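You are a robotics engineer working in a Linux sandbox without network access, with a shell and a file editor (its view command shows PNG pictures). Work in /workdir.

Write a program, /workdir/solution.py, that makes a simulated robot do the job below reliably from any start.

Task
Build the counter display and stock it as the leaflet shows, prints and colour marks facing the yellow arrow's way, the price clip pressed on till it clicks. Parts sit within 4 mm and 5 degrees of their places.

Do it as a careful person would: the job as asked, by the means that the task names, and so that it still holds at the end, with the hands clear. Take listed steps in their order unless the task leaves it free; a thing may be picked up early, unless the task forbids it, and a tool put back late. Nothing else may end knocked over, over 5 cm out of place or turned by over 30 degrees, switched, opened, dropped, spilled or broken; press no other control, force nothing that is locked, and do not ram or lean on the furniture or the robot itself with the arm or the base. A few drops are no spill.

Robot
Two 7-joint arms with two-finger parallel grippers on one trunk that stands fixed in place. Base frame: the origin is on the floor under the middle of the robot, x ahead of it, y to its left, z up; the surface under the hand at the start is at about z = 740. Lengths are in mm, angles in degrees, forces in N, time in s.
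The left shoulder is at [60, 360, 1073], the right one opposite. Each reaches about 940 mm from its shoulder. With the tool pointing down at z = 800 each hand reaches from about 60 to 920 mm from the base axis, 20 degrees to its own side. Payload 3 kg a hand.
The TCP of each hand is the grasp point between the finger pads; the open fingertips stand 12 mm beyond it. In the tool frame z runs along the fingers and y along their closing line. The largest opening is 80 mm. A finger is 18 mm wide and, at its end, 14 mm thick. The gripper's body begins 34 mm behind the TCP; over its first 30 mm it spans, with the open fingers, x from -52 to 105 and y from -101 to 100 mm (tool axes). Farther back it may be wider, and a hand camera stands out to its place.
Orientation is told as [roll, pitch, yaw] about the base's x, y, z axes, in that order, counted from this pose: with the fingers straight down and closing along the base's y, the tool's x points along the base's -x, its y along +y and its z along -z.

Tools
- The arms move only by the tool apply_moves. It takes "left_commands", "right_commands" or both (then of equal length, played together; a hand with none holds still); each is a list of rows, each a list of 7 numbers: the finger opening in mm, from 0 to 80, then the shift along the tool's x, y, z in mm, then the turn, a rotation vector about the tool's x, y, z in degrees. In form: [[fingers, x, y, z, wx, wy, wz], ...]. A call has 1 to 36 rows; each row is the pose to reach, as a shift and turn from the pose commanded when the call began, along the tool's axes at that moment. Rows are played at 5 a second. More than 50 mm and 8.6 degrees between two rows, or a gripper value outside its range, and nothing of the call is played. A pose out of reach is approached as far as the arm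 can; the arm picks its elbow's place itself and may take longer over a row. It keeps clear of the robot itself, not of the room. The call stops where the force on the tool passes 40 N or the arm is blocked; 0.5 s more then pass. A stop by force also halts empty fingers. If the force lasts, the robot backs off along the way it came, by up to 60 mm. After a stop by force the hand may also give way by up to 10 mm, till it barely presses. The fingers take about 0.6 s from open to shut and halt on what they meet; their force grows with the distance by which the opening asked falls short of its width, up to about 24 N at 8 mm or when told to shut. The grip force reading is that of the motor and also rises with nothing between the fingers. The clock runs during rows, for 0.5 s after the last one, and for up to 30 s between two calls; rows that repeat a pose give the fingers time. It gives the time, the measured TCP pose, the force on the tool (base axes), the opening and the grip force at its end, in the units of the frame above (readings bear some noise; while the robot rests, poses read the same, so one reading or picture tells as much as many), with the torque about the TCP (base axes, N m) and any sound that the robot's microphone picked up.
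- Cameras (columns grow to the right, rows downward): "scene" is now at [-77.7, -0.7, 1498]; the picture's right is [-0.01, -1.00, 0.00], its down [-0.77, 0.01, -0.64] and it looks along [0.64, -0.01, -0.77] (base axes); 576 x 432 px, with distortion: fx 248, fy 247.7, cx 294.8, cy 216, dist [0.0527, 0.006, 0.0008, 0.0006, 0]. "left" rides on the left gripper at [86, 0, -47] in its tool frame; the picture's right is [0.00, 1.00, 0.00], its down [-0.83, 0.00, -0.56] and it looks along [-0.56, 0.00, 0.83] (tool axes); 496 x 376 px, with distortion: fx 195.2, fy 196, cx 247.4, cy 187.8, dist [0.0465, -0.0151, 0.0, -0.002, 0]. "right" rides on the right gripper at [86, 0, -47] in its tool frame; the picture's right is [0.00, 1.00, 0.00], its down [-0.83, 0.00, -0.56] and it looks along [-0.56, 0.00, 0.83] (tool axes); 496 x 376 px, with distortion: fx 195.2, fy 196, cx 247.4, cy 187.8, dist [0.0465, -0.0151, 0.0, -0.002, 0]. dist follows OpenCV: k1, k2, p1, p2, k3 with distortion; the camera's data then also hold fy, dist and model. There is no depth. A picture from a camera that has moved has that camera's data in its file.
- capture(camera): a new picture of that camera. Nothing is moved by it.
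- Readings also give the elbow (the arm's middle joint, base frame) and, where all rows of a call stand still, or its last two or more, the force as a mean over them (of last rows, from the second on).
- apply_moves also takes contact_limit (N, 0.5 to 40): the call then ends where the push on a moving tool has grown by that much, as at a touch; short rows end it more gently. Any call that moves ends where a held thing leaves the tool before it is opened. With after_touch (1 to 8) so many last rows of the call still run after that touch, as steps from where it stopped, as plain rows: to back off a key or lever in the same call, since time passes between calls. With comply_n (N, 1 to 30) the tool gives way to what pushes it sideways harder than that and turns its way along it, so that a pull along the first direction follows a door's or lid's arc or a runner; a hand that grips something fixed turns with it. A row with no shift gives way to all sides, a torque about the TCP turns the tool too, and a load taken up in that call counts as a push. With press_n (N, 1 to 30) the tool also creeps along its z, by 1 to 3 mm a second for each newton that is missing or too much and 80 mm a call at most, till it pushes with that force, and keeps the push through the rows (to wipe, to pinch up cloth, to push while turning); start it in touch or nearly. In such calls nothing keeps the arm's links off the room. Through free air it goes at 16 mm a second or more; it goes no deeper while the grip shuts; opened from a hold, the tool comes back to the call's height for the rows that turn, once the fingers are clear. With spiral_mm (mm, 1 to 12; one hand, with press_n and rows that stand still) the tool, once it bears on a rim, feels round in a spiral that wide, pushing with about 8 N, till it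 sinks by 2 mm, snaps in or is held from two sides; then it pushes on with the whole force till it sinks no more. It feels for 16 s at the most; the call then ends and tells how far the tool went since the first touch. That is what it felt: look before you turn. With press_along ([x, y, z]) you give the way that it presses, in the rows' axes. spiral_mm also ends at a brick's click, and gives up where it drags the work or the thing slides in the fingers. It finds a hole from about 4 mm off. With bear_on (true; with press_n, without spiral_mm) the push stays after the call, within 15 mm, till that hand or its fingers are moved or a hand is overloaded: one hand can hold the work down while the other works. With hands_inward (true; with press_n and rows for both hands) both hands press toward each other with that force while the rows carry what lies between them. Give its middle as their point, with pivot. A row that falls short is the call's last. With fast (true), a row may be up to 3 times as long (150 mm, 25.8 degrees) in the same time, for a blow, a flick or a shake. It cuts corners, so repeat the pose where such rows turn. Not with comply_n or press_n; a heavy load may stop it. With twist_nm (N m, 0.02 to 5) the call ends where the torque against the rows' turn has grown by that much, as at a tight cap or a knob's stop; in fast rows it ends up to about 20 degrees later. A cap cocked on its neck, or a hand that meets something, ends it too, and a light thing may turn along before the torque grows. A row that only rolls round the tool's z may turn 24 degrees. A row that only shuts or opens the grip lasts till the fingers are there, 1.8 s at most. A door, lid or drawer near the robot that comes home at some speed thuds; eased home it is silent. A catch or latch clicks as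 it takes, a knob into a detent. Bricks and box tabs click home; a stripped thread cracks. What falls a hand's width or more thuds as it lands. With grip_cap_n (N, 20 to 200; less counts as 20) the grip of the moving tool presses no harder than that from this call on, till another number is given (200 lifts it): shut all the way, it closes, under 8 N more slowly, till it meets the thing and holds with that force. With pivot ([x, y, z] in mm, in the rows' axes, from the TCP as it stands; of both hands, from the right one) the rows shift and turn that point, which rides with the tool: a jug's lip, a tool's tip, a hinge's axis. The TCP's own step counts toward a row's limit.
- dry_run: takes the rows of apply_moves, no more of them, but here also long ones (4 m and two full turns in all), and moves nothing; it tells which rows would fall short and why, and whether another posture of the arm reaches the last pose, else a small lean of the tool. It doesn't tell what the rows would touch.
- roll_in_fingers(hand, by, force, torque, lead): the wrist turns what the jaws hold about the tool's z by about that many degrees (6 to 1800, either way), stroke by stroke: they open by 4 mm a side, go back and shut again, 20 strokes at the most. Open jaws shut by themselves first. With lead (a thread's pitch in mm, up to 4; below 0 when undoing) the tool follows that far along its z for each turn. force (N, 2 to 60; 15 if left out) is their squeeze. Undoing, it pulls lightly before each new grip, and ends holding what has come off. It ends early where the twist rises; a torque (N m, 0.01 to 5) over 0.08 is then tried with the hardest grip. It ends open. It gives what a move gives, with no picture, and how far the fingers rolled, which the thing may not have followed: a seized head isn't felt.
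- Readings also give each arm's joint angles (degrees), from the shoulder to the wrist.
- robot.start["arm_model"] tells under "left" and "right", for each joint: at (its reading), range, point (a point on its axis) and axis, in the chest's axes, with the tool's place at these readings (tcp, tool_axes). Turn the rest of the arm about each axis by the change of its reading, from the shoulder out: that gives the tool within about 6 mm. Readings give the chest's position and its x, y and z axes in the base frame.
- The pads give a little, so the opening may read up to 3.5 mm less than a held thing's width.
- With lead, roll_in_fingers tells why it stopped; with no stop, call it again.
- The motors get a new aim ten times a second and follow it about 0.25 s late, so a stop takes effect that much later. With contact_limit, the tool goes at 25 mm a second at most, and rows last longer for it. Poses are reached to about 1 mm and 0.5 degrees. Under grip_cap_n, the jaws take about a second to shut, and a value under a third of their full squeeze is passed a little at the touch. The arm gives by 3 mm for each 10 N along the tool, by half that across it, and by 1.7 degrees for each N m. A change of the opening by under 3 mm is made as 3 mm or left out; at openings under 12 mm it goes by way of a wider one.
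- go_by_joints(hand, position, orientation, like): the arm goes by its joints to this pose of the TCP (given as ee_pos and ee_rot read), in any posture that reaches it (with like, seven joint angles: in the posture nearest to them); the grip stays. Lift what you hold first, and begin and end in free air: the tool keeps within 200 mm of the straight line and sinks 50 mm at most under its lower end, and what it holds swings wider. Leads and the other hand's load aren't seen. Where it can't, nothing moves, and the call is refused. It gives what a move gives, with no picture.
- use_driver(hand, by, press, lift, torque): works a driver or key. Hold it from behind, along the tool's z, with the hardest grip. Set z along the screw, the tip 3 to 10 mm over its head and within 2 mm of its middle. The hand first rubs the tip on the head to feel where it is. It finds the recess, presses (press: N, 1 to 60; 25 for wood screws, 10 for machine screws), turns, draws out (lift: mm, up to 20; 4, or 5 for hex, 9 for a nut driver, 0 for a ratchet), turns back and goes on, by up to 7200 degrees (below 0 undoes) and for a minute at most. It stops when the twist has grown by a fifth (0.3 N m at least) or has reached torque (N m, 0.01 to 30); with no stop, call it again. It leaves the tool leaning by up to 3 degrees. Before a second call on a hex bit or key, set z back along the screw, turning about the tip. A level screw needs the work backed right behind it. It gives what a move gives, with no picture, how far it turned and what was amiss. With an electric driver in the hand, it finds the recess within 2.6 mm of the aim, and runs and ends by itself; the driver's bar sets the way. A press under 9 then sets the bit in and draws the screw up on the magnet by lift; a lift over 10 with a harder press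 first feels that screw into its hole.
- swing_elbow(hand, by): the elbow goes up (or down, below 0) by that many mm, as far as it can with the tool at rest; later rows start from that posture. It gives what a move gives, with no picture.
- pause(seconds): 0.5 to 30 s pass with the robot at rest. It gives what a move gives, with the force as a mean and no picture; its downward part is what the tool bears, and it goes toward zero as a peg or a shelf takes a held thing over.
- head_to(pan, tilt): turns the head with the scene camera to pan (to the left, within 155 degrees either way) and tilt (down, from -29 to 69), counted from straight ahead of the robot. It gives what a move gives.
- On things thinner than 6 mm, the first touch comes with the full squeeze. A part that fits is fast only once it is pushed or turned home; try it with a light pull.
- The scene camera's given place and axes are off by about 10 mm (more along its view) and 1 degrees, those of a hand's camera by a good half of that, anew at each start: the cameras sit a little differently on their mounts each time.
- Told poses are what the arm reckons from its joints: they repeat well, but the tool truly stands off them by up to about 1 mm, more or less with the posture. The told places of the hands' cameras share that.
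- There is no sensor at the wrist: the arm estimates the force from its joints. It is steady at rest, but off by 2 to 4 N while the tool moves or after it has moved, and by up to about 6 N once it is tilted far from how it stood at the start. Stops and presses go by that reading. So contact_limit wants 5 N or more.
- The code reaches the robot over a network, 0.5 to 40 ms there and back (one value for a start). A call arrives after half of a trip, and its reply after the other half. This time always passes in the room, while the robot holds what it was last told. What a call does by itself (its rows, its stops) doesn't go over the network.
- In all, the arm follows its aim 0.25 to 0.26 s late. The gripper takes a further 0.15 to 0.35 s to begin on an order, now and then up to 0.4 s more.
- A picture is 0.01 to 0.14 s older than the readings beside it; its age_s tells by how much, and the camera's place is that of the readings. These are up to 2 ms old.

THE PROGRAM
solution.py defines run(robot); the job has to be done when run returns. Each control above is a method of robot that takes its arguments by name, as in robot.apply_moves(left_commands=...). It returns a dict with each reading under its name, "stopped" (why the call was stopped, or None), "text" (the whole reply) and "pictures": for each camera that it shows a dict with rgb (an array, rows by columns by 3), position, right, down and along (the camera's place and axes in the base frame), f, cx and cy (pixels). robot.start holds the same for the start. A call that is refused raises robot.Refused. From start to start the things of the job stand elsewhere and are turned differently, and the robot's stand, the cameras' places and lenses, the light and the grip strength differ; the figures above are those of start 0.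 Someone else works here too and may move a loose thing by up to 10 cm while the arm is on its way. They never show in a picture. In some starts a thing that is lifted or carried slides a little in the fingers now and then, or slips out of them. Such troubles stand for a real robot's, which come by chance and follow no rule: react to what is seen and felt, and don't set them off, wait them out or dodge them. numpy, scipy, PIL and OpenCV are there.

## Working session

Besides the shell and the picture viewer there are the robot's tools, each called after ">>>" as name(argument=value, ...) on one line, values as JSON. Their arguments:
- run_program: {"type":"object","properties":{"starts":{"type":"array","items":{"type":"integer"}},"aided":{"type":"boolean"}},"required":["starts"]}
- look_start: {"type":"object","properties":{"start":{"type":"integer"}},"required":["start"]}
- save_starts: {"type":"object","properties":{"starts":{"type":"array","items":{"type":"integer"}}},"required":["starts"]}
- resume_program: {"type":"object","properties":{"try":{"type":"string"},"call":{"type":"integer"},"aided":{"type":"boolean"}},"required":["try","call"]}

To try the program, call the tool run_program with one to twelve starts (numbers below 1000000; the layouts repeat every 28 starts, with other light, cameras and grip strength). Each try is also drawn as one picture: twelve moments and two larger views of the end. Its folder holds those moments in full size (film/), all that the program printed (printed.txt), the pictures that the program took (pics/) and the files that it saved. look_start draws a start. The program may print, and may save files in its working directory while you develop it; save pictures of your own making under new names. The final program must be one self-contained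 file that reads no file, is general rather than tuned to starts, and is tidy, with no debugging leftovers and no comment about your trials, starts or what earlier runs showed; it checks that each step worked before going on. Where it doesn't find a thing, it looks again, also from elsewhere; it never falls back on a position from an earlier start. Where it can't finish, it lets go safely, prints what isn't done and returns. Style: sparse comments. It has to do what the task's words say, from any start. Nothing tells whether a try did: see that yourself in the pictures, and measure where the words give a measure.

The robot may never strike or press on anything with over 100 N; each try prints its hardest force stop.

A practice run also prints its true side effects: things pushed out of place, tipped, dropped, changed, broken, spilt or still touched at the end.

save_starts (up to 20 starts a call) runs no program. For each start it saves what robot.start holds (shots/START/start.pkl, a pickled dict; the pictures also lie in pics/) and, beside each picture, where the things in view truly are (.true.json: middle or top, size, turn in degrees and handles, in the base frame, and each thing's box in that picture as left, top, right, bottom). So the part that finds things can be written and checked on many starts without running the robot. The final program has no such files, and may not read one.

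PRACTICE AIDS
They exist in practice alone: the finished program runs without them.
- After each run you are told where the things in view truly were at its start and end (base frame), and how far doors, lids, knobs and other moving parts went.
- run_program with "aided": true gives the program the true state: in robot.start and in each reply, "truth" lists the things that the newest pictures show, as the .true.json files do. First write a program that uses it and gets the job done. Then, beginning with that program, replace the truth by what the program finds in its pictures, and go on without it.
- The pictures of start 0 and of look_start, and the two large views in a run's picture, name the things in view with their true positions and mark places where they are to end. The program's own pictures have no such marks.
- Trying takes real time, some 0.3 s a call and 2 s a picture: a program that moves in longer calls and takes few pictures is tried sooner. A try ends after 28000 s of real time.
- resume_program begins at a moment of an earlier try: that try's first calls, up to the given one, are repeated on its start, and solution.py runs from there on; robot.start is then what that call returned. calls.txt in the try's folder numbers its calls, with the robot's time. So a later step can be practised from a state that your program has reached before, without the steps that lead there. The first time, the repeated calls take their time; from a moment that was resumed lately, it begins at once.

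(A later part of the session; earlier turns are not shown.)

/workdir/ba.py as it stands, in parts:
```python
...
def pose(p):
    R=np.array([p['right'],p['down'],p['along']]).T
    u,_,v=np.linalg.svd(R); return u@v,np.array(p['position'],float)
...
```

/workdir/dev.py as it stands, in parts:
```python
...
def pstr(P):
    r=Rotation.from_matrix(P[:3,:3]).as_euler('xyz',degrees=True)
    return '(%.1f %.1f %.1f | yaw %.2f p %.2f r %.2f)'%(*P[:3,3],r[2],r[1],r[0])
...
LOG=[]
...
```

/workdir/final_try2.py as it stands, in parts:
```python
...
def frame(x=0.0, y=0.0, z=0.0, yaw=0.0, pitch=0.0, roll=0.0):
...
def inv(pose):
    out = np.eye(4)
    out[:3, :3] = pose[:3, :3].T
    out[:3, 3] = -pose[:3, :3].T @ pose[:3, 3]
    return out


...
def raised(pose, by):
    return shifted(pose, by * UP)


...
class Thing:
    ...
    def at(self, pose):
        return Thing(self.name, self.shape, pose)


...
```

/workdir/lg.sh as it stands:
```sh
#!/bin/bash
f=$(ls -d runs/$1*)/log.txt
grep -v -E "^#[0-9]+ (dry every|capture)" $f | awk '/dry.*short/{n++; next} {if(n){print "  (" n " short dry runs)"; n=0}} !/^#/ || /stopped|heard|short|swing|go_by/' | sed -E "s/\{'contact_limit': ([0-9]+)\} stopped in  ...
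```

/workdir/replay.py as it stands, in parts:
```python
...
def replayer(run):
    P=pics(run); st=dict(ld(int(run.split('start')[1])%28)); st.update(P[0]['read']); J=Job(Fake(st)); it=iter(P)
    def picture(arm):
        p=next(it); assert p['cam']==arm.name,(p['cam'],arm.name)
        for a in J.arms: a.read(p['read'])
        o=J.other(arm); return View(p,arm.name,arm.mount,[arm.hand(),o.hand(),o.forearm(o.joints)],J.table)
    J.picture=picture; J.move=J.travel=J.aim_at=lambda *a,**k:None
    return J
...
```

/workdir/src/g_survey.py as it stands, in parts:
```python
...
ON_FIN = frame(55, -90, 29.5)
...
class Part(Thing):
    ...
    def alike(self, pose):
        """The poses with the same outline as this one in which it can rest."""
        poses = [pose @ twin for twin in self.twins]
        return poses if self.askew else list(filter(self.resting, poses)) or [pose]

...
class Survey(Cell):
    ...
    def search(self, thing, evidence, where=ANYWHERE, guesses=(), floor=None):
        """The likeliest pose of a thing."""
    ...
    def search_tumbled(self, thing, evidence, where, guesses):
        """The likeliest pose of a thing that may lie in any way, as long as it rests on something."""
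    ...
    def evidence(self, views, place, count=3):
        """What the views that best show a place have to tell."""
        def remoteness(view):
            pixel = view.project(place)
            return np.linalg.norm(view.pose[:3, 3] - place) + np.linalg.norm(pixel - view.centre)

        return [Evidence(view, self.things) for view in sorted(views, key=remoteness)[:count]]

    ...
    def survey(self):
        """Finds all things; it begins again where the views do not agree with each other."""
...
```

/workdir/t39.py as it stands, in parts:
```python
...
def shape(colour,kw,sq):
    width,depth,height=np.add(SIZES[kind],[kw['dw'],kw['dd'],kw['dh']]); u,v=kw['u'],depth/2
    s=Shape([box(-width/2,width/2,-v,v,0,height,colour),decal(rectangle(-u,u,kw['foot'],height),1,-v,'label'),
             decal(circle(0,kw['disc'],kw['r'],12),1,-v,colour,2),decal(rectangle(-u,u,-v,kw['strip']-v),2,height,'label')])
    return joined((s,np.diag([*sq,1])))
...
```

View /workdir/v/a.png

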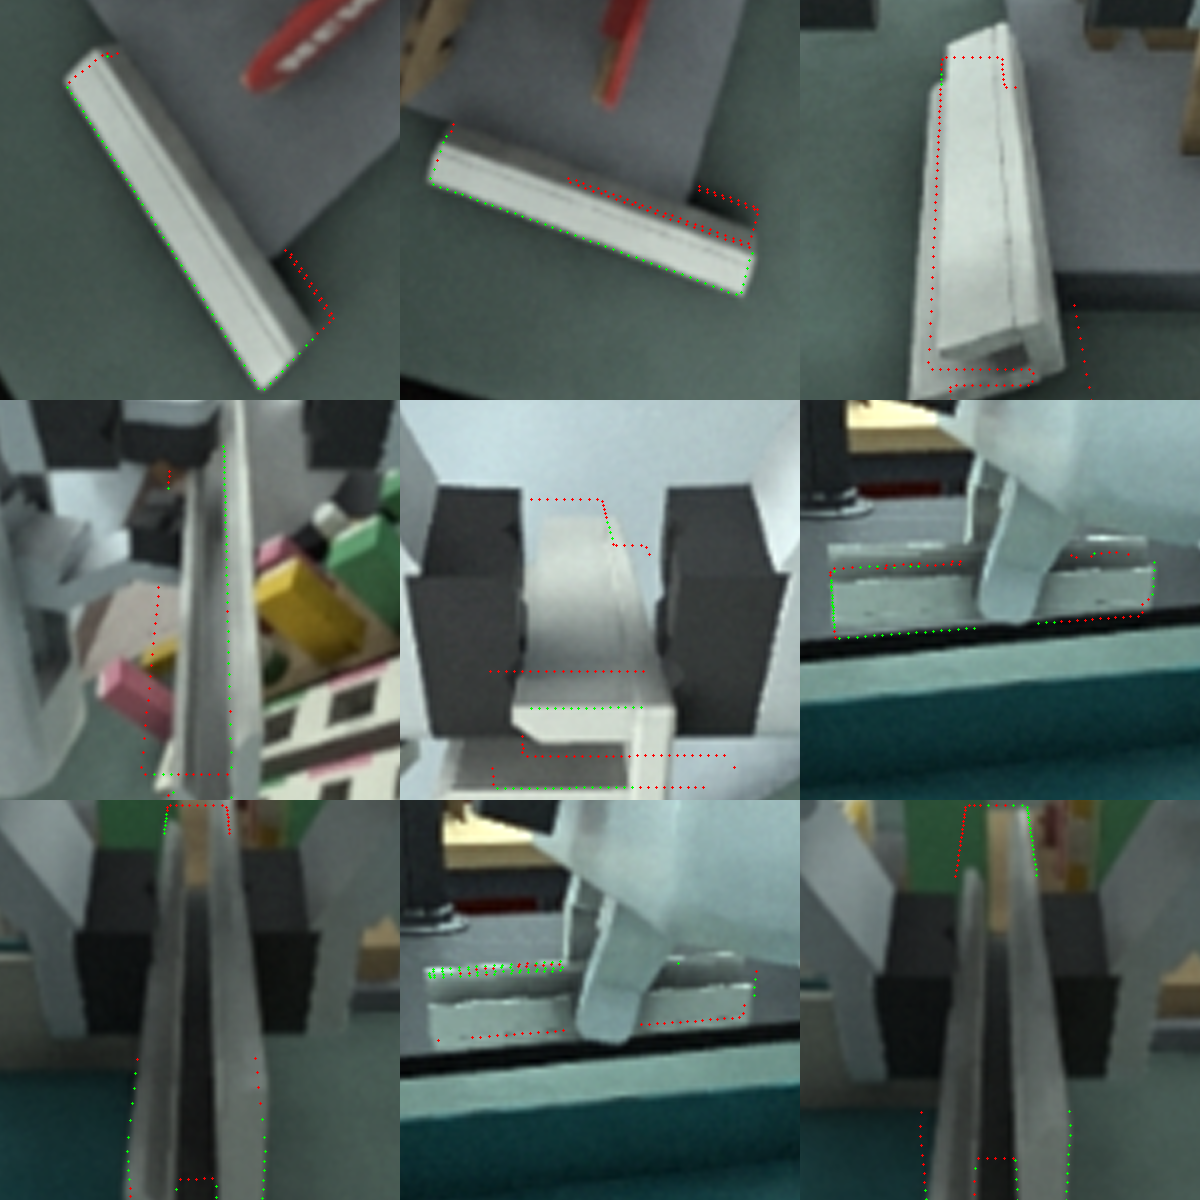

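```bash
cd /workdir && for r in runs/0[34]*_start*; do f=$r/printed.txt; s=${r##*start}; l=$(./lg.sh ${r#runs/} 200 2>/dev/null | grep -m1 "found clip" ); c=$(./lg.sh ${r#runs/} 200 2>/dev/null| grep -m1 "recheck clip"); [ -n "$l" ] && echo "L$((s%28)) $s $l $c"; done | sort -V | awk '{k=$1" "$2} !(k in seen){seen[k]=1; print}' | cut -c1-150 | grep -v "| [-0-9.]* [-0-9.]* -\?[0-3]\.[0-9])" | head -70
```

```text
L0 28  found clip 3999 0.59 0.91 (485.0 164.2 745.4 | -9.9 0.0 90.0)  recheck clip 0.74 [-0.3 0. -0.1 0. -0.5 0. ]
L0 84  found clip 3056 0.45 0.86 (485.0 164.4 745.4 | -9.7 -0.0 90.0)   recheck clip 0.79 [-0.7 0. 0.7 0. -0.4 -0. ]
L0 112  found clip 2843 0.43 0.90 (484.0 163.6 745.4 | -9.6 0.0 90.0)   recheck clip 0.77 [ 0.3 0. 2.9 0. -0. -0. ]
L1 29  found clip 2806 0.47 0.82 (521.8 173.5 754.4 | 161.3 0.0 90.0)  recheck clip 0.66 [0.2 0. 0.3 0. 0.1 0. ]
L1 57  found clip 2857 0.50 0.81 (522.2 173.6 754.4 | 161.3 0.0 90.0)   recheck clip 0.70 [-0.1 0. 0. 0. 0. -0. ]
L1 113  found clip 2865 0.43 0.85 (523.0 173.4 754.4 | 161.2 0.0 90.0)   recheck clip 0.74 [-0. 0. 0.7 0. -0. -0. ]
L2 86  found clip 3398 0.61 0.93 (288.1 350.8 745.4 | 80.9 -0.0 90.0)   recheck clip 0.73 [ 0.9 0. -1. 0. -0.1 -0. ]
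L2 114  found clip 3805 0.59 0.81 (287.5 351.0 745.4 | 80.9 0.0 90.0)   recheck clip 0.67 [ 0.7 0. -0.8 0. 0.1 0. ]
L3 87  found clip 3952 0.51 0.95 (447.7 209.5 754.4 | 176.7 0.0 90.0)   recheck clip 0.73 [-0.1 0. 1.3 0. -0. -0. ]
L4 32  found clip 24 -0.01 0.64 (430.9 402.0 754.4 | -175.1 0.0 90.0)  recheck clip 0.53 [0.1 0. 0.2 0. 0.2 0. ]
L4 88  found clip 1811 0.24 0.79 (551.9 319.6 754.4 | -171.8 0.0 90.0)   recheck clip 0.57 [0.4 0. 0.4 0. 0.1 0. ]
L10 10  found clip 3059 0.47 0.83 (292.6 272.2 745.4 | 5.0 0.0 90.0)   recheck clip 0.78 [-0.4 0. 1.3 0. -0.3 -0. ]
L10 38  found clip 3201 0.39 0.79 (292.5 272.3 745.4 | 4.9 0.0 90.0)  recheck clip 0.81 [-1.2 0. -0.9 0. 0.1 -0. ]
L10 66  found clip 3355 0.41 0.82 (290.7 271.2 745.4 | 5.0 0.0 90.0)   recheck clip 0.82 [ 0.8 0. 1.2 0. -0.3 -0. ]
L10 150  found clip 3559 0.47 0.82 (290.7 271.8 745.4 | 4.8 0.0 90.0)   recheck clip 0.74 [ 0.8 0. 2. 0. -0.5 -0. ]
L13 97  found clip 2995 0.48 0.86 (562.3 211.2 754.4 | 170.2 0.0 90.0)   recheck clip 0.61 [ 0.7 0. -0.5 0. 0.1 0. ]
L13 125  found clip 1636 0.36 0.70 (551.2 208.1 754.4 | 170.0 0.0 90.0)   recheck clip 0.42 [-0.3 0. 0.3 0. 0.2 -0. ]
L13 153  found clip 3096 0.55 0.82 (562.5 210.9 754.4 | 170.2 0.0 90.0)   recheck clip 0.50 [ 0.9 0. -0.3 0. -0.2 -0. ]
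L15 155  found clip 3106 0.39 0.76 (434.5 252.5 754.4 | 164.8 0.0 90.0)   recheck clip 0.61 [-0.1 0. -0. 0. 0.1 0. ]
L17 101  found clip 2114 0.55 0.59 (511.6 262.3 754.3 | 10.3 0.0 -90.0)   recheck clip 0.61 [ 0.1 0. 0.2 0. 0.1 -0. ]
L18 18  found clip 3567 0.59 0.85 (505.7 179.2 754.4 | -171.2 0.0 90.0)   recheck clip 0.62 [-0. 0. -0.2 0. -0.2 -0. ]
L18 74  found clip 3351 0.55 0.82 (506.3 179.3 754.4 | -171.3 0.0 90.0)   recheck clip 0.54 [ 0.5 0. 1.2 0. -0.3 0. ]
L18 102  found clip 3430 0.52 0.86 (505.9 179.0 754.4 | -171.4 0.0 90.0)   recheck clip 0.61 [-0.7 0. 0.2 0. 0.2 0. ]
L20 20  found clip 2536 0.40 0.76 (269.5 228.8 745.4 | 86.6 -0.0 90.0)   recheck clip 0.52 [ 2.4 0. -0.5 0. -0. -0. ]
L20 76  found clip 1879 0.37 0.65 (267.1 229.8 745.4 | 86.7 0.0 90.0)   recheck clip 0.52 [ 0.3 0. 0.6 0. -0.1 -0. ]
L20 104  found clip 1496 0.41 0.50 (270.1 229.6 745.4 | 85.8 0.0 90.0)   recheck clip 0.46 [ 1.7 0. -0.5 0. 0.8 0. ]
L20 132  found clip 1105 0.37 0.52 (249.4 230.2 745.4 | -93.5 0.0 90.0)   recheck clip 0.40 [-4.2 0. 2.4 0. -0.4 -0. ]
L21 21  found clip 1947 0.37 0.74 (510.7 244.8 754.4 | 9.3 0.0 90.0)   recheck clip 0.85 [ 0.6 0. 1.1 0. -0. -0. ]
L21 105  found clip 2772 0.34 0.87 (511.8 243.1 754.4 | 9.3 0.0 90.0)   recheck clip 0.82 [-0.4 0. 0.4 0. -0.4 -0. ]
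L26 26  found clip 1879 0.36 0.67 (644.6 294.4 754.4 | 166.2 0.0 90.0)   recheck clip 0.49 [ 0.4 0. 0.7 -0. 0.1 -0. ]
L26 82  found clip 2730 0.38 0.63 (644.9 294.0 754.4 | 166.2 0.0 90.0)   recheck clip 0.58 [ 0.4 0. 0.3 0. -0. -0. ]
L26 110  found clip 3391 0.28 0.78 (644.6 294.4 754.4 | 166.1 0.0 90.0)   recheck clip 0.52 [ 0.4 0. -0.1 0. 1. 0. ]
L26 138  found clip 3289 0.37 0.74 (644.6 293.6 754.4 | 165.9 0.0 90.0)   recheck clip 0.58 [ 0.4 0. -0.1 0. 0.3 0. ]
```

```bash
cd /workdir && sed -n 20,40p src/i_hands.py; cat src/h_plan.py
```

```text
                and np.linalg.norm(t.middle - thing.middle) < t.shape.radius + thing.shape.radius + 30
                and any(view.inside(view.project(t.corners)).mean() > 0.3 for view in views)]

    def recheck(self, thing, views):
        """Brings a thing's pose up to date; it has to be about where it was."""
        before = thing.pose
        evidence = [Evidence(view, [t for t in self.things if t is not thing]) for view in views]
        things = [thing, *self.nearby(thing, views)]
        support, _ = fit(views, things, self.freedoms(things), self.things, (6, 3))[thing]
        log('  recheck',thing.name,'%.2f'%support,untwist(inv(before)@thing.pose))
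        reviewed, thing.reviewed = thing.reviewed, False
        if reviewed and support < 0.25:
            thing.pose = before
            return
        if not thing.host and not thing.askew:
            stay, found = self.rate(thing, thing.pose, evidence, False), self.search(thing, evidence, (thing.middle, 130))
            if found.merit > 1.3 * stay.merit + 50 and np.linalg.norm(thing.at(found.pose).middle - thing.middle) > 4:
                thing.pose, support = found.pose, 0
        if support < 0.25 or apart(before, thing.pose)[0] > 9:
            raise Moved(thing, 'is not where it was')
        if not thing.host and gap_between(blocks_of([thing]), blocks_of([self.base]), 120) < 100:


# ---------------------------------------------------------------- choosing how to hold things

Grasp = collections.namedtuple('Grasp', 'pose width opening cost touch', defaults=(False,))
Plan = collections.namedtuple('Plan', 'cost arm grasp pick place')
LEANS = (0, 15, -15, 30, -30, 45, -45)
PUSH_GAP = 7.0


def from_above(places, yaws, width, opening, leans=LEANS, cost=0.0):
    return [Grasp(tool(x, y, z, yaw, lean), width, opening, cost + extra + (lean / 32) ** 2)
            for x, y, z, extra in places for yaw in yaws for lean in leans]


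@functools.cache
def grasps_of(name):
    """Ways to hold a part, in its own frame."""
    if name.endswith('wing'):
        return from_above([(0, 63.5, 187, 0), (0, 63.5, 195, 2.5)], (90, -90), 4, 15)
    if name in ('header', 'brace'):
        top = 100 if name == 'header' else 56
        places = [(x, 0, top - deep, (x / 50) ** 2 + risk) for deep, risk in ((14, 0), (8, 1.2), (2, 5))
                  for x in (0, -20, 20, -40, 40, -60, 55, *((65, -75, 75) if name == 'brace' else ()))]
        return from_above(places, (0, 180), 4, 22, (*LEANS, 8, -8), 0.7) + from_above(places[:5], (0, 180), 4, 34)
    if name == 'topper':
        return from_above([(0, -3.9, 19, 0), (0, -3.9, 24, 2)], (0, 180), 3, 22)
    if name == 'rack':
        return from_above([(x, y, 15, 0) for x in (-50, 50) for y in (17.5, 52.5)], (90, -90), 16, 32, LEANS[:3])
    if name == 'clip':
        return from_above([(x, 0, -2, abs(x) / 6) for x in (0, -12, 12, -24, 24)], (0, 180), 10.6, 26)
    if name.endswith('tier'):
        across = from_above([(x, 0, 23.5, (x / 35) ** 2) for x in (0, -20, 20, -40, 40)], (0, 180), 46, 52, LEANS[:5])
        web = {'cream tier': 28.4, 'serum tier': 42.2, 'lip balm tier': 42.4}[name]
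        return across + from_above([(x, 0, 24, 0) for x in (-33, 33)], (90, -90), web, web + 9, (0, 8, -8), 20)
    width, depth, height = SIZES[name.split(' ', 1)[1]]
    sides = [(90, width), (-90, width), (0, depth), (180, depth)] if 'serum' not in name else [(0, 17.8)]
    most = 7.5 if 'serum' in name else 11
    ways = [(lean, deep, 0) for lean in (0, 9, -9, 18, -18, 30, -30) for deep in (most, 4.5)]
    ways += [(lean, most, back) for lean in (40, -40, 50, -50) for back in (0, 5, 9)]
    return [Grasp(tool(0, 0, height - deep, yaw, lean) @ frame(0, 0, -back), size, size + 14,
                  ((lean + 8) / 32) ** 2 + back / 6 + (most - deep) / 4) for yaw, size in sides for lean, deep, back in ways]


def lying_grasps(face_up):
    """Ways to hold the price clip by its width: by its whole face, or by the lip on its back."""
    side, width = (frame(0, 2.3, -11.5, roll=90), 23) if face_up else (frame(0, -1.2, -7.25, roll=-90), 14.5)
    return [Grasp(side @ tool(x, 0, tip_depth(lean), yaw, lean), width, width + 8, (lean / 25) ** 2 + (46 - abs(x)) / 15,
                  not face_up) for x in (-46, 46, -36, 36) for yaw in (0, 180) for lean in LEANS[:5]]


def pressing_grasps(thing):
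    """Ways to set both fingertips on a lying thing, one behind the other along its length."""
    middle = apply(thing.pose, [0, 0, -7.25]) if thing.name == 'clip' else thing.middle
    top = inv(thing.pose) @ frame(*middle[:2], thing.corners[:, 2].max(), thing.bearing)
    turns = range(-75, 91, 15) if thing.name == 'topper' else (0, 3, -3, 6, -6, 10, -10)
    xs = [x for x in (0, -15, 15, -30, 30) if abs(x) < thing.shape.radius - 26]
    return [Grasp(top @ tool(x, 0, 0, yaw + turn, lean) @ frame(9 * np.sign(lean), 0, -12), 24, 24,
                  (lean / 25) ** 2 + abs(x) / 30 + min(abs(turn), 10) / 20)
            for x, yaw, turn, lean in itertools.product(xs, (90, -90), turns, (0, 5, -5, 12, -12, 22, -22, 35, -35))]


def pushing_grasps(way):
    """Ways to set the shut fingers before one end of the header."""
    return from_above([(-way * (137 + PUSH_GAP), 0, 98, 4)], (90, -90), 0, 0)


def handles_of(name):
    """Blocks of a part that the fingers can span, each with the axis along which they close, some with a turn."""
    if name.endswith('wing'):
        return [((-2, 2, 54.1, 72.9, 140, 168), 1), ((-2, 2, -29.5, -9.5, 0, 98), 0), ((-2, 2, -93, 94, 0, 36), 0),
                ((-2, 2, -8, 4, 0, 72), 2), ((-2, 2, 19.5, 39.5, 110, 129), 1), ((-2, 2, -29.5, -9.5, 74, 93), 1),
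                ((-2, 2, -58, -45, 0, 36), 2), ((-2, 2, 54.1, 72.9, 40, 200), 0)]
    if name in ('header', 'brace'):
        edges = ((-95, 95, -2, 2, 0, 56), 2) if name == 'brace' else ((87, 123, -2, 2, 93, 105), 0)
        return [((-123, 123, -2, 2, 0, 100 if name == 'header' else 56), 1), edges]
    if name == 'topper':
        return [*(((-27.8, 27.8, -5.4, -2.4, -4, 4), 0, 0, pitch) for pitch in range(0, 180, 15)),
                ((-10, 10, 0, 5.5, -25, -2), 0), ((-22, 22, -5.4, -2.4, 2, 22), 1)]
    if name == 'clip':
        return [((-55, 55, -5.3, -2.2, -23, 0), 2), ((-55, 55, 2.2, 5.3, -14.5, 0), 2), ((-55, 55, -5.3, 5.3, -14.5, 0), 1)]
    if name.endswith('tier'):
        return [((-105, 105, -23, 23, 0, 26), axis) for axis in (1, 2)]
    width, depth, height = np.multiply(SIZES[name.split(' ', 1)[1]], [0.5, 0.5, 1])
    if name.endswith('serum'):
        return [((-4, 4, -13.8, 13.8, 0, 52), 1)]
    return [((-width, width, -depth, depth, 0, height), axis) for axis in range(2 + (height < 75))]


def way_up(pose):
    """The steepest way out of a grasp that keeps the fingers beside what they span."""
    way = UP - pose[2, 1] * pose[:3, 1]
    return way / np.linalg.norm(way)


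def tip_depth(lean):
    return 12 * np.cos(np.radians(lean)) + 9 * abs(np.sin(np.radians(lean)))


def spins_of(thing, pose):
    """The turns about its own axis that make no difference to a thing, as far as they keep its y level."""
    if not thing.round:
        return [frame()]
    return [frame(yaw=heading(pose[2, :2]) + yaw) for yaw in range(0, 360, 30 if abs(pose[2, 2]) > 0.99 else 180)]


class Planner(Survey):
    """Chooses hands and grasps that are free and in reach at both ends of a move."""

    def access(self, arm, pose, opening, obstacles):
        """The cost of coming down to a hand pose; infinite if that can't be done."""
        spare = np.hypot(*(apply(pose, [0, 0, -150]) - self.other(arm).shoulder)[:2]) - 205
        if pose[2, 2] > -0.55 or abs(pose[2, 1]) > 0.65 or spare < 1:
            return np.inf
        gap = self.clearance(arm, [pose], obstacles, opening)
        if gap < 1.2:
            return np.inf
        over = shifted(pose, 55 * way_up(pose))
        joints, strain = arm.posture(pose)
        strain = max(strain, arm.posture(over)[1])
        if strain > 4 or self.clearance(arm, [pose, over], obstacles, opening, enough=1.2) < 1.2:
            return np.inf
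        room = gap_between(blocks_of([arm.forearm(joints)]), obstacles)
        if room < -3:
            return np.inf
        crossing = max(0, -pose[1, 3] * arm.side - 50) / 150
        failed = sum(6 * (apart(pose, miss)[0] < 12 and apart(pose, miss)[1] < 20) for miss in arm.misses)
        return strain + 3 / gap + (40 / spare) ** 2 + max(0, 30 - room) / 10 + crossing + failed + 8 * abs(pose[2, 1])

    def options(self, thing, pose, pairs, without=()):
        """For each (arm, grasp) that can hold the thing in this pose: the cost, and the pose with its best spin."""
        obstacles = self.obstacles(thing, *without)
        out = {}
        for number, (arm, grasp) in pairs.items():
            cost, best = min(((self.access(arm, pose @ spin @ grasp.pose, grasp.opening, obstacles), pose @ spin)
                              for spin in spins_of(thing, pose)), key=lambda option: option[0])
            if cost < np.inf:
                out[number] = cost, best
        return out

    def pairs(self, thing, grasps=None):
        own = Thing('', thing.shape, frame())
        grasps = [g for g in (grasps_of(thing.name) if grasps is None else grasps)
                  if gap_between(blocks_of([Thing('', palm_shape(), g.pose)]), blocks_of([own])) > 2]
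        return dict(enumerate(itertools.product(self.arms, grasps)))

    def plans(self, thing, goal, grasps=None, start=None):
        """Ways to take a thing straight to a goal, the best first."""
        pairs = self.pairs(thing, grasps)
        picks = self.options(thing, thing.pose if start is None else start, pairs)
        places = self.options(thing, goal, {n: pairs[n] for n in picks})
        return sorted((Plan(picks[n][0] + places[n][0] + pairs[n][1].cost, *pairs[n], picks[n][1], places[n][1])
                       for n in places), key=lambda plan: plan.cost)

    def feasible(self, thing, plan, hover=30):
        """Whether there is a free way for the whole of a plan, and the arm can follow it. Without hover the thing slides."""
        arm, grasp = plan.arm, plan.grasp
        pick, place = plan.pick @ grasp.pose, plan.place @ grasp.pose
        there = next(self.routes(arm, arm.aim, shifted(pick, 50 * way_up(pick)), self.around(arm), grasp.opening), None)
        onward = self.routes(arm, raised(pick, 10), raised(place, hover), self.around(arm, thing), grasp.width,
                             (thing, inv(grasp.pose))) if hover else [[]]
        return there and any(self.in_reach(arm, [*there, pick, *way, place]) for way in itertools.islice(onward, 2))

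    def choose(self, thing, plans, hover=30):
        """The first plan that works out; a twisted arm is straightened for it."""
        first, second = ([plan for plan in plans if (plan.arm is plans[0].arm) == same] for same in (True, False))
        for plan in first[:4] + second[:4] + first[4:16:2] + second[4:16:2]:
            self.park(self.other(plan.arm))
            if plan.arm.wound > 35:
                self.park(plan.arm)
            if self.feasible(thing, plan, hover):
                log('  plan',thing.name,plan.arm.name,'%.1f'%plan.cost,pstr(plan.grasp.pose@DOWN),'of',len(plans))
                return plan
        return None

    def bare(self, place, radius=55):
        """Whether the first pictures showed nothing but table top around a place."""
        points = np.c_[np.vstack([circle(*place, radius, 12), circle(*place, radius / 2, 6)]), np.full(18, TABLE)]
        for view in self.overviews:
            pixels = view.project(points)
            fits = agreement(logarithm(view.sample(pixels[None])[0]), logarithm(PALETTE[MATERIAL['table']]))
            if view.inside(pixels).all() and np.percentile(fits, 15) > 0.45:
                return True
        return False

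    def free_spots(self, thing):
        """Places on the table with room for a hand around them, the nearest first."""
        obstacles = blocks_of([t for t in self.things if t is not thing])
        room = Shape([box(-1, 1, -1, 1, 0, 130, 'hand')])
        places = np.mgrid[330:900:40, -640:640:40].reshape(2, -1).T
        places = list(places[within(self.table, places, thing.shape.radius + 25)])
        places.sort(key=lambda p: np.linalg.norm(p - thing.middle[:2]) + 0.7 * np.linalg.norm(p - self.base.middle[:2]))
        need = max(thing.shape.radius + 25, 70)
        for place in places:
            if gap_between(blocks_of([Thing('', room, frame(*place, TABLE))]), obstacles, 200) > need and self.bare(place):
                yield frame(*place, TABLE)

    def by_way_of(self, thing, goal, stops):
        """Plans that set a thing down upright at one of the stops, from where another grasp can take it to its goal."""
        pairs = self.pairs(thing)
        picks, places = self.options(thing, thing.pose, pairs), self.options(thing, goal, pairs)
        plans = []
        for count, stop in enumerate(stops):
            if not picks or (len(plans) > 6 and count > 16) or count > 120:
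                break
            best = sorted(picks, key=lambda n: picks[n][0] + pairs[n][1].cost)[:10]
            firsts = self.options(thing, stop, {n: pairs[n] for n in best})
            best = sorted(places, key=lambda n: places[n][0] + pairs[n][1].cost)[:14]
            seconds = self.options(thing, stop, {n: pairs[n] for n in best}) if firsts else {}
            onward = min((seconds[n][0] + places[n][0] + pairs[n][1].cost for n in seconds), default=None)
            if seconds:
                plans += [Plan(picks[n][0] + firsts[n][0] + pairs[n][1].cost + onward, *pairs[n], picks[n][1], firsts[n][1])
                          for n in firsts]
        return sorted(plans, key=lambda plan: plan.cost)

    def lay_outs(self, thing):
        """Plans that lay a fallen thing flat in an open place, by whatever grasp there is room for."""
        start = thing.pose @ spins_of(thing, thing.pose)[0]
        pairs = self.pairs(thing, self.any_grasps(thing, start))
        picks = self.options(thing, start, pairs)
        pairs = {n: pairs[n] for n in sorted(picks, key=lambda n: picks[n][0] + pairs[n][1].cost)[:12]}
        rest = max(lying(thing.shape, (0, 0), (180, 0), *ON_SIDES), key=lambda rest: rest[2, :3] @ start[2, :3])
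        rest = shifted(rest, -apply(rest, thing.shape.middle) * [1, 1, 0])
        ahead = heading((start @ inv(rest))[:, 0])
        plans = []
        for spot, turn in itertools.product(itertools.islice(self.free_spots(thing), 12 * bool(pairs)), (0, 45, -45)):
            place = spot @ frame(yaw=ahead + turn) @ rest
            plans += [Plan(picks[n][0] + cost + pairs[n][1].cost + abs(turn) / 90, *pairs[n], picks[n][1], place)
                      for n, (cost, _) in self.options(thing, raised(place, 3), pairs).items()]
        return sorted(plans, key=lambda plan: plan.cost)

    def meeting(self, giver, first, taker, second):
        """The best pose in the air, with its cost, for two hands to hold a thing at once by these grasps."""
        way = [second.pose @ frame(0, 0, -back) for back in (0, 20, 40)]
        givers = blocks_of([giver.hand(first.pose, first.opening), giver.hand(first.pose @ frame(0, 0, -25), first.opening)])
        gap = gap_between(givers, blocks_of([taker.hand(pose, second.opening) for pose in way]))
        if gap < 5:
            return np.inf, None
        down, across = first.pose[:3, 2] + second.pose[:3, 2], (second.pose[:3, 2] - first.pose[:3, 2]) * giver.side
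        level = np.eye(4)
        level[:3, :3] = Rotation.align_vectors([-UP, [0, 1, 0]], [down, across])[0].as_matrix()
        options = [(np.inf, None)]
        for x, yaw, pitch in itertools.product((480, 580), (0, 20, -20), (0, -20)):
            pose = frame(x, 0, 1010, yaw, pitch) @ level
            strain = giver.posture(pose @ first.pose)[1] + taker.posture(pose @ second.pose)[1]
            options.append((strain + 15 / gap + abs(yaw) / 100, pose))
        return min(options, key=lambda option: option[0])

    def any_grasps(self, thing, lie, around=None):
        """Ways to hold a thing from above however it lies, each as deep as there is room for the fingers."""
        around = around or [self.bench, *(t for t in self.things if t is not thing)]
        obstacles, grasps = blocks_of([*around, thing.at(lie)]), []
        for block, axis, *turned in handles_of(thing.name):
            pose = lie @ frame(0, 0, 0, *turned)
            low, high = np.reshape(block, (3, 2)).T
            size, closing = high - low, pose[:3, axis]
            if abs(closing[2]) > 0.6:
                continue
            spots = [[(a + b) / 2] if i == axis or b - a < 30 else np.linspace(a + 10, b - 10, int(b - a) // 32 + 2)
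                     for i, (a, b) in enumerate(zip(low, high))]
            opening = min(80, size[axis] + 11)
            for spot, side, lean in itertools.product(itertools.product(*spots), (1, -1), (0, 15, -15, 28, -28, 42, -42)):
                turn = tool(0, 0, 0, heading(side * closing) - 90, 0, np.degrees(np.arcsin(side * closing[2])))
                hand = shifted(turn @ frame(pitch=lean), apply(pose, spot))
                reach = 12 + abs(hand[:3, 2] @ pose[:3, :3]) @ np.minimum(size / 2, 10)
                for hold in np.arange(min(reach, 18), 2, -1.5):
                    backed = hand @ frame(0, 0, hold - reach)
                    if self.clearance(self.left, [backed], obstacles, opening) > 1.3:
                        off = np.hypot(*(apply(lie, thing.shape.middle) - hand[:3, 3])[:2])
                        cost = (lean / 32) ** 2 + 12 / hold + (off / 70) ** 2
                        grasps.append(Grasp(inv(lie) @ backed, size[axis], opening, cost, hold < 4.5))
                        break
        return grasps

    def first_grasps(self, thing, pose, around=None):
        if thing is self.clip and not thing.askew:
            return lying_grasps(pose[2, 1] < 0)
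        return self.any_grasps(thing, pose, around)

    def relays(self, thing, goal, start=None):
        """Pairs of plans that take a lying thing up with one hand and to its goal with the other."""
        start = thing.pose if start is None else start
        start = start @ spins_of(thing, start)[0]
        firsts, seconds = self.pairs(thing, self.first_grasps(thing, start)), self.pairs(thing)
        picks = self.options(thing, start, firsts)
        places = self.options(thing, goal, seconds) if picks else {}
        pairs = sorted((picks[m][0] + firsts[m][1].cost + places[n][0] + seconds[n][1].cost, m, n)
                       for m in picks for n in places if firsts[m][0] is not seconds[n][0])
        found = []
        for cost, m, n in pairs[:12000]:
            if len(found) > 7 and cost + 2 > found[4][0].cost:
                break
            extra, pose = self.meeting(*firsts[m], *seconds[n])
            if extra < 6:
                cost += extra
                found.append((Plan(cost, *firsts[m], picks[m][1], pose), Plan(cost, *seconds[n], pose, places[n][1])))
                found.sort(key=lambda relay: relay[0].cost)
        return found

    def drags(self, thing, goal):
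        """Plans that draw a lying thing over the top it lies on, to where it can be taken up."""
        obstacles = self.obstacles(thing)
        level = self.bench.at(at_height(self.bench.pose, self.floor(thing.middle[None, :2])[0]))
        pairs = self.pairs(thing, pressing_grasps(thing))
        takes = self.pairs(thing, self.first_grasps(thing, thing.pose, [level]))
        starts = self.options(thing, thing.pose, pairs)
        starts = {n: starts[n][0] + pairs[n][1].cost for n in starts}
        pairs = {n: pairs[n] for n in sorted(starts, key=starts.get)[:16]}

        def gap(shift):
            return gap_between(blocks_of([thing.at(shifted(thing.pose, shift + 4 * UP))]), obstacles)

        plans = []
        for far, side, turn in itertools.product(range(30, 200, 10), (0, 180), (0, 6, -6, 14, -14, 30, -30, 60, -60, 90)):
            way = frame(yaw=thing.bearing + side + turn)
            end = shifted(thing.pose, far * way[:3, 0])
            under = thing.middle + apply(way, [(0, 0, 0), (far + 20, 0, 0), (far, 15, 0), (far, -15, 0)])
            if (len(plans) > 20 or np.ptp(self.floor(under[:, :2])) or not within(self.table, under).all()
                    or min(gap(d * way[:3, 0]) for d in range(far, 0, -8)) < min(2, gap(0) - 0.5)):
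                continue
            picks = self.options(thing, shifted(thing.pose, (0.9 * far - 5) * way[:3, 0]), takes)
            if not picks:
                continue
            cost = min(picks[n][0] + takes[n][1].cost for n in picks) + far / 100 + abs(turn) / 60
            found = [Plan(starts[n] + last + 2 * cost, *pairs[n], thing.pose, end)
                     for n, (last, _) in self.options(thing, end, pairs).items() if self.clearance(
                         pairs[n][0], [pose @ pairs[n][1].pose for pose in (thing.pose, end)], obstacles, 24) > 2]
            if found and self.relays(thing, goal, end):
                plans += sorted(found, key=lambda plan: plan.cost)[:3]
        return sorted(plans, key=lambda plan: plan.cost)
```

```bash
cd /workdir && cat replay.py t49.py; cat surveys.txt | tr '\n' ' '; grep -n "def loosely" -A14 src/*.py; grep -n "def candidates" -A42 src/d_search.py
```

```text
from dev import *
class Stop(Exception): pass
def replayer(run):
    P=pics(run); st=dict(ld(int(run.split('start')[1])%28)); st.update(P[0]['read']); J=Job(Fake(st)); it=iter(P)
    def picture(arm):
        p=next(it); assert p['cam']==arm.name,(p['cam'],arm.name)
        for a in J.arms: a.read(p['read'])
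        o=J.other(arm); return View(p,arm.name,arm.mount,[arm.hand(),o.hand(),o.forearm(o.joints)],J.table)
    J.picture=picture; J.move=J.travel=J.aim_at=lambda *a,**k:None
    return J
def final_pics(run):
    """pictures of a final-build run as dev-like dicts (the other hand is put far away)"""
    s0=ld(0); out={}
    for f in sorted(glob.glob(f'/workdir/runs/{run}/pics/*.json')):
        n,cam=f.split('/')[-1][:-5].split('_')[:2]
        if cam not in('left','right') or n=='000': continue
        p=json.load(open(f)); p['rgb']=cv2.imread(f[:-5]+'.png')[...,::-1].copy(); p['cam']=cam
        T=camera_pose(p)@inv(inv(tpose(s0,cam))@camera_pose(s0['pictures'][cam])); o='left' if cam=='right' else 'right'
        r={k:v for k,v in s0.items() if k not in('pictures',)}; r[cam+'_ee_pos']=T[:3,3]; r[cam+'_ee_rot']=Rotation.from_matrix((T@DOWN)[:3,:3]).as_euler('xyz',degrees=True); r[o+'_ee_pos']=[300,900*(1 if o=='left' else -1),1400]
        p['read']=r; p['tool']=T; out[int(n)]=p
    return out
def final_survey(run):
    global pics
    P=final_pics(run); pics=lambda _:list(P.values()); J=replayer(run); J.survey(); return J,P
def view_of(J,p,opening=80):
    a=getattr(J,p['cam']); return View(p,a.name,a.mount,[a.hand(p['tool'],opening)],J.table)
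from replay import *
import sys
for run in sys.argv[1:]:
    J=replayer(run); LOG.clear(); t=time.time()
    def tell(*a): raise Stop
    J.tell_apart=tell
    try: J.survey()
    except Stop: pass
    except Exception as e: print(run,'ERR',repr(e)); continue
    m=[l for l in LOG if l.startswith('mount')]; s=[l for l in LOG if l.startswith('tray')][0].split()
    fine=[abs(np.array(l.split('[')[2].strip('] ').split(),float)[:3]).max() for l in m[2:]]
    print(run,m[0].split()[-1],m[1].split()[-1],'fine %.1f %.1f'%tuple(fine),s[1],s[3],s[5],'%.0fs'%(time.time()-t),flush=True)
022_start17 022_start3 024_start0 024_start17 024_start5 025_start1 025_start17 025_start4 025_start9 026_start10 026_start14 026_start2 026_start23 026_start6 026_start7 028_start10 028_start14 028_start23 028_start3 028_start7 028_start9 029_start11 029_start12 029_start13 029_start15 029_start16 029_start8 030_start11 030_start28 030_start29 030_start32 030_start33 030_start34 030_start37 030_start38 033_start18 033_start19 033_start20 033_start21 033_start22 033_start24 033_start25 034_start10 034_start26 034_start27 034_start5 035_start1 035_start11 035_start26 035_start5 035_start6 035_start9 036_start26 036_start5 036_start6 036_start9 037_start57 037_start61 037_start66 037_start67 037_start74 037_start76 037_start82 037_start83 038_start66 038_start74 038_start84 038_start86 038_start87 038_start88 038_start90 038_start91 038_start92 038_start93 038_start96 038_start97 039_start101 039_start102 039_start66 039_start87 040_start103 040_start104 040_start105 040_start106 040_start107 040_start108 040_start109 040_start110 040_start111 040_start112 040_start113 040_start114 044_start125src/c_vision.py:199:def loosely(thing, shift, turn, askew):
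src/c_vision.py-200-    return Free([thing], [shift, shift, shift * askew, turn * askew, turn * askew, turn], frame(*thing.middle))
src/c_vision.py-201-
src/c_vision.py-202-
src/c_vision.py-203-def fit(views, things, frees, others=(), radii=(8, 3), tries=400):
src/c_vision.py-204-    """Moves the frees' members till the things' edges lie on the pictures'. Gives each thing's support."""
src/c_vision.py-205-    others = [t for t in others if t not in things]
src/c_vision.py-206-    first = {m: m.pose for m in [*views, *things, *(m for f in frees for m in f.members)]}
src/c_vision.py-207-    slots = np.cumsum([0] + [len(f.axes) for f in frees])
src/c_vision.py-208-    sigma = np.concatenate([f.sigma for f in frees] + [[]])
src/c_vision.py-209-
src/c_vision.py-210-    def pose_of(member, state):
src/c_vision.py-211-        pose = first[member]
src/c_vision.py-212-        for free, start in zip(frees, slots):
src/c_vision.py-213-            if member in free.members:
121:def candidates(evidence, shape, keys, rests, floor, near, reach, tumbled=False):
122-    """The likeliest poses of a shape within reach of a point, grown from stray pixels of its key materials.
123-
124-    A state holds x, y, yaw, the number of a rest, and for a tumbled thing also lift, pitch and roll."""
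125-    random = np.random.default_rng(1)
126-    points, _, materials = surface(shape)
127-    rests = np.array(lying(shape, (0, 0), (180, 0), *ON_SIDES) if tumbled else rests)
128-    heights = rests[:, 2] @ np.r_[shape.middle, 1]
129-    seeds, size = 14000 if tumbled else 1500, min(shape.radius, 90)
130-
131-    def poses_of(states):
132-        rest = states[:, 3].astype(int)
133-        poses = np.tile(np.eye(4), (len(states), 1, 1))
134-        poses[:, :3, :3] = Rotation.from_euler('ZYX', states[:, [2, 5, 6]], degrees=True).as_matrix() @ rests[rest, :3, :3]
135-        poses[:, :3, 3] = (np.c_[states[:, :2], floor(states[:, :2]) + heights[rest] + states[:, 4]]
136-                           - poses[:, :3, :3] @ shape.middle)
137-        return poses
138-
139-    def allowed(states):
140-        close = (np.hypot(*(states[:, :2] - near[:2]).T) < reach) & (states[:, 4] < 110)
141-        return close & within(evidence[0].view.table, states)
142-
143-    def scores(states):
144-        batches = np.array_split(poses_of(states), 1 + len(states) // 2000)
145-        gains = np.concatenate([sum(e.guess(shape, poses) for e in evidence) for poses in batches])
146-        return gains * np.exp(-abs(states[:, 4]) / 70) - 1e6 * ~allowed(states)
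147-
148-    found = [np.zeros((0, 7))]
149-    for e, key in itertools.product(evidence, keys):
150-        colour = logarithm(PALETTE[MATERIAL[key]] * 0.75)
151-        weight = np.maximum(agreement(e.seen, colour) - e.known - 0.15, 0) * (e.depth > 0) * (e.rays[:, 2] < -0.2)
152-        if not weight.any():
153-            continue
154-        rays = e.rays[random.choice(len(weight), 8 * seeds, p=weight / weight.sum(dtype=float))]
155-        states = np.c_[np.tile(near[:2], (len(rays), 1)), random.uniform(-180, 180, len(rays)),
156-                       random.integers(len(rests), size=len(rays)), random.exponential(30 * tumbled, len(rays)),
157-                       random.normal(0, 20 * tumbled, (len(rays), 2))]
158-        states[::3, 4:] = 0
159-        poses = poses_of(states)
160-        spots = random.choice(points[materials == MATERIAL[key]], len(rays))
161-        spots = (poses[:, :3, :3] @ spots[..., None])[..., 0] + poses[:, :3, 3]
162-        states[:, :2] += (e.eye + rays * ((spots[:, 2] - e.eye[2]) / rays[:, 2])[:, None] - spots)[:, :2]
163-        found.append(states[allowed(states)][:seeds // len(evidence)])
```

```bash
cd /workdir && cat > t56.py <<'E'
from replay import *
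import sys
for run in sys.argv[1:]:
    J=replayer(run); LOG.clear(); keep={}
    def small(views): keep['v']=views
    J.find_small_parts=small; J.tell_apart=lambda *a:None
    try: J.survey()
    except Exception as e: print(run,'ERR',repr(e)); continue
    views=keep['v']; c=J.clip; on_fin=J.rack.pose@ON_FIN
    ev=J.evidence(views,on_fin[:3,3]); t=time.time()
    flat=J.search(c,ev,(J.rack.middle,350),[on_fin]); print(run,'flat %.0f %.2f'%(flat.merit,flat.support),pstr(flat.pose),'%.0fs'%(time.time()-t))
    if flat.pose[2,2]>.9: continue
    t=time.time(); mid=c.at(flat.pose).middle
    ev=J.evidence(views,mid)
    flat=J.search(c,ev,(mid,100),[flat.pose]); print('    near %.0f %.2f'%(flat.merit,flat.support),pstr(flat.pose))
    m=frame(*c.shape.middle)
    g=[raised(p@m@frame(roll=r)@inv(m),3) for p in c.alike(flat.pose) for r in (-20,20)]
    for gg in (g,):
        tum=J.search_tumbled(c,ev,(mid,100),gg); print('    tumb %.0f %.2f'%(tum.merit,tum.support),pstr(tum.pose),'%.0fs'%(time.time()-t),flush=True)
E
(python t56.py 048_start132 040_start104 037_start76 033_start20 048_start125 > o1.txt &  python t56.py 048_start153 039_start101 048_start138 048_start150 038_start88 > o2.txt; wait); cat o1.txt o2.txt
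```

```text
048_start132 flat 1104 0.52 (249.4 230.2 745.4 | yaw -93.46 p 0.00 r 90.00) 1s
    near 687 0.42 (249.5 230.3 745.4 | yaw -93.51 p 0.00 r 90.00)
    tumb 2703 0.80 (266.9 229.3 754.5 | yaw 86.58 p -0.25 r 66.27) 7s
040_start104 flat 1497 0.50 (270.1 229.6 745.4 | yaw 85.80 p 0.00 r 90.00) 1s
    near 1016 0.44 (270.2 229.6 745.4 | yaw 85.82 p 0.00 r 90.00)
    tumb 3396 0.85 (267.8 229.8 754.3 | yaw 86.65 p 0.32 r 65.30) 7s
037_start76 flat 1651 0.60 (269.1 230.0 745.4 | yaw 86.62 p -0.00 r 90.00) 1s
    near 1193 0.57 (269.0 230.1 745.4 | yaw 86.74 p 0.00 r 90.00)
    tumb 3072 0.82 (266.4 230.1 754.0 | yaw 86.44 p -0.55 r 67.52) 6s
033_start20 flat 2158 0.69 (269.7 228.9 745.4 | yaw 86.62 p 0.00 r 90.00) 1s
    near 1653 0.67 (269.6 228.8 745.4 | yaw 86.69 p 0.00 r 90.00)
    tumb 3447 0.86 (267.0 229.0 753.9 | yaw 86.56 p -0.22 r 67.40) 7s
048_start125 flat 3148 0.87 (562.1 210.4 754.4 | yaw 170.23 p 0.00 r 90.00) 1s
    near 3596 0.74 (561.9 210.4 754.4 | yaw 170.19 p 0.00 r 90.00)
    tumb 3640 0.77 (561.9 210.4 754.8 | yaw 170.23 p -0.04 r 86.34) 6s
048_start153 flat 3163 0.82 (562.5 210.9 754.4 | yaw 170.13 p 0.00 r 90.00) 1s
    near 3098 0.73 (562.1 210.9 754.4 | yaw 170.14 p 0.00 r 90.00)
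    tumb 2806 0.73 (562.2 210.9 754.3 | yaw 170.14 p -0.01 r 87.98) 8s
039_start101 flat 2111 0.59 (511.6 262.3 754.3 | yaw 10.30 p 0.00 r -90.00) 1s
    near 2112 0.59 (511.6 262.3 754.3 | yaw 10.31 p 0.00 r -90.00)
    tumb 2113 0.59 (511.6 262.1 754.1 | yaw 10.31 p 0.08 r -91.14) 8s
048_start138 flat 3287 0.74 (644.6 293.6 754.4 | yaw 165.95 p 0.00 r 90.00) 1s
    near 3288 0.74 (644.6 293.6 754.4 | yaw 165.95 p 0.00 r 90.00)
    tumb 3261 0.75 (644.6 293.6 754.7 | yaw 165.88 p 0.21 r 89.14) 7s
048_start150 flat 3554 0.82 (290.7 271.8 745.4 | yaw 4.84 p 0.00 r 90.00) 1s
    near 3559 0.82 (290.7 271.8 745.4 | yaw 4.84 p 0.00 r 90.00)
    tumb 3617 0.84 (290.6 271.8 744.5 | yaw 4.83 p 0.27 r 90.48) 8s
038_start88 flat 1821 0.79 (551.9 319.6 754.4 | yaw -171.76 p 0.00 r 90.00) 1s
    near 1821 0.79 (551.9 319.6 754.4 | yaw -171.76 p 0.00 r 90.00)
    tumb 1838 0.80 (552.0 319.7 754.2 | yaw -171.78 p -0.05 r 89.53) 4s
```

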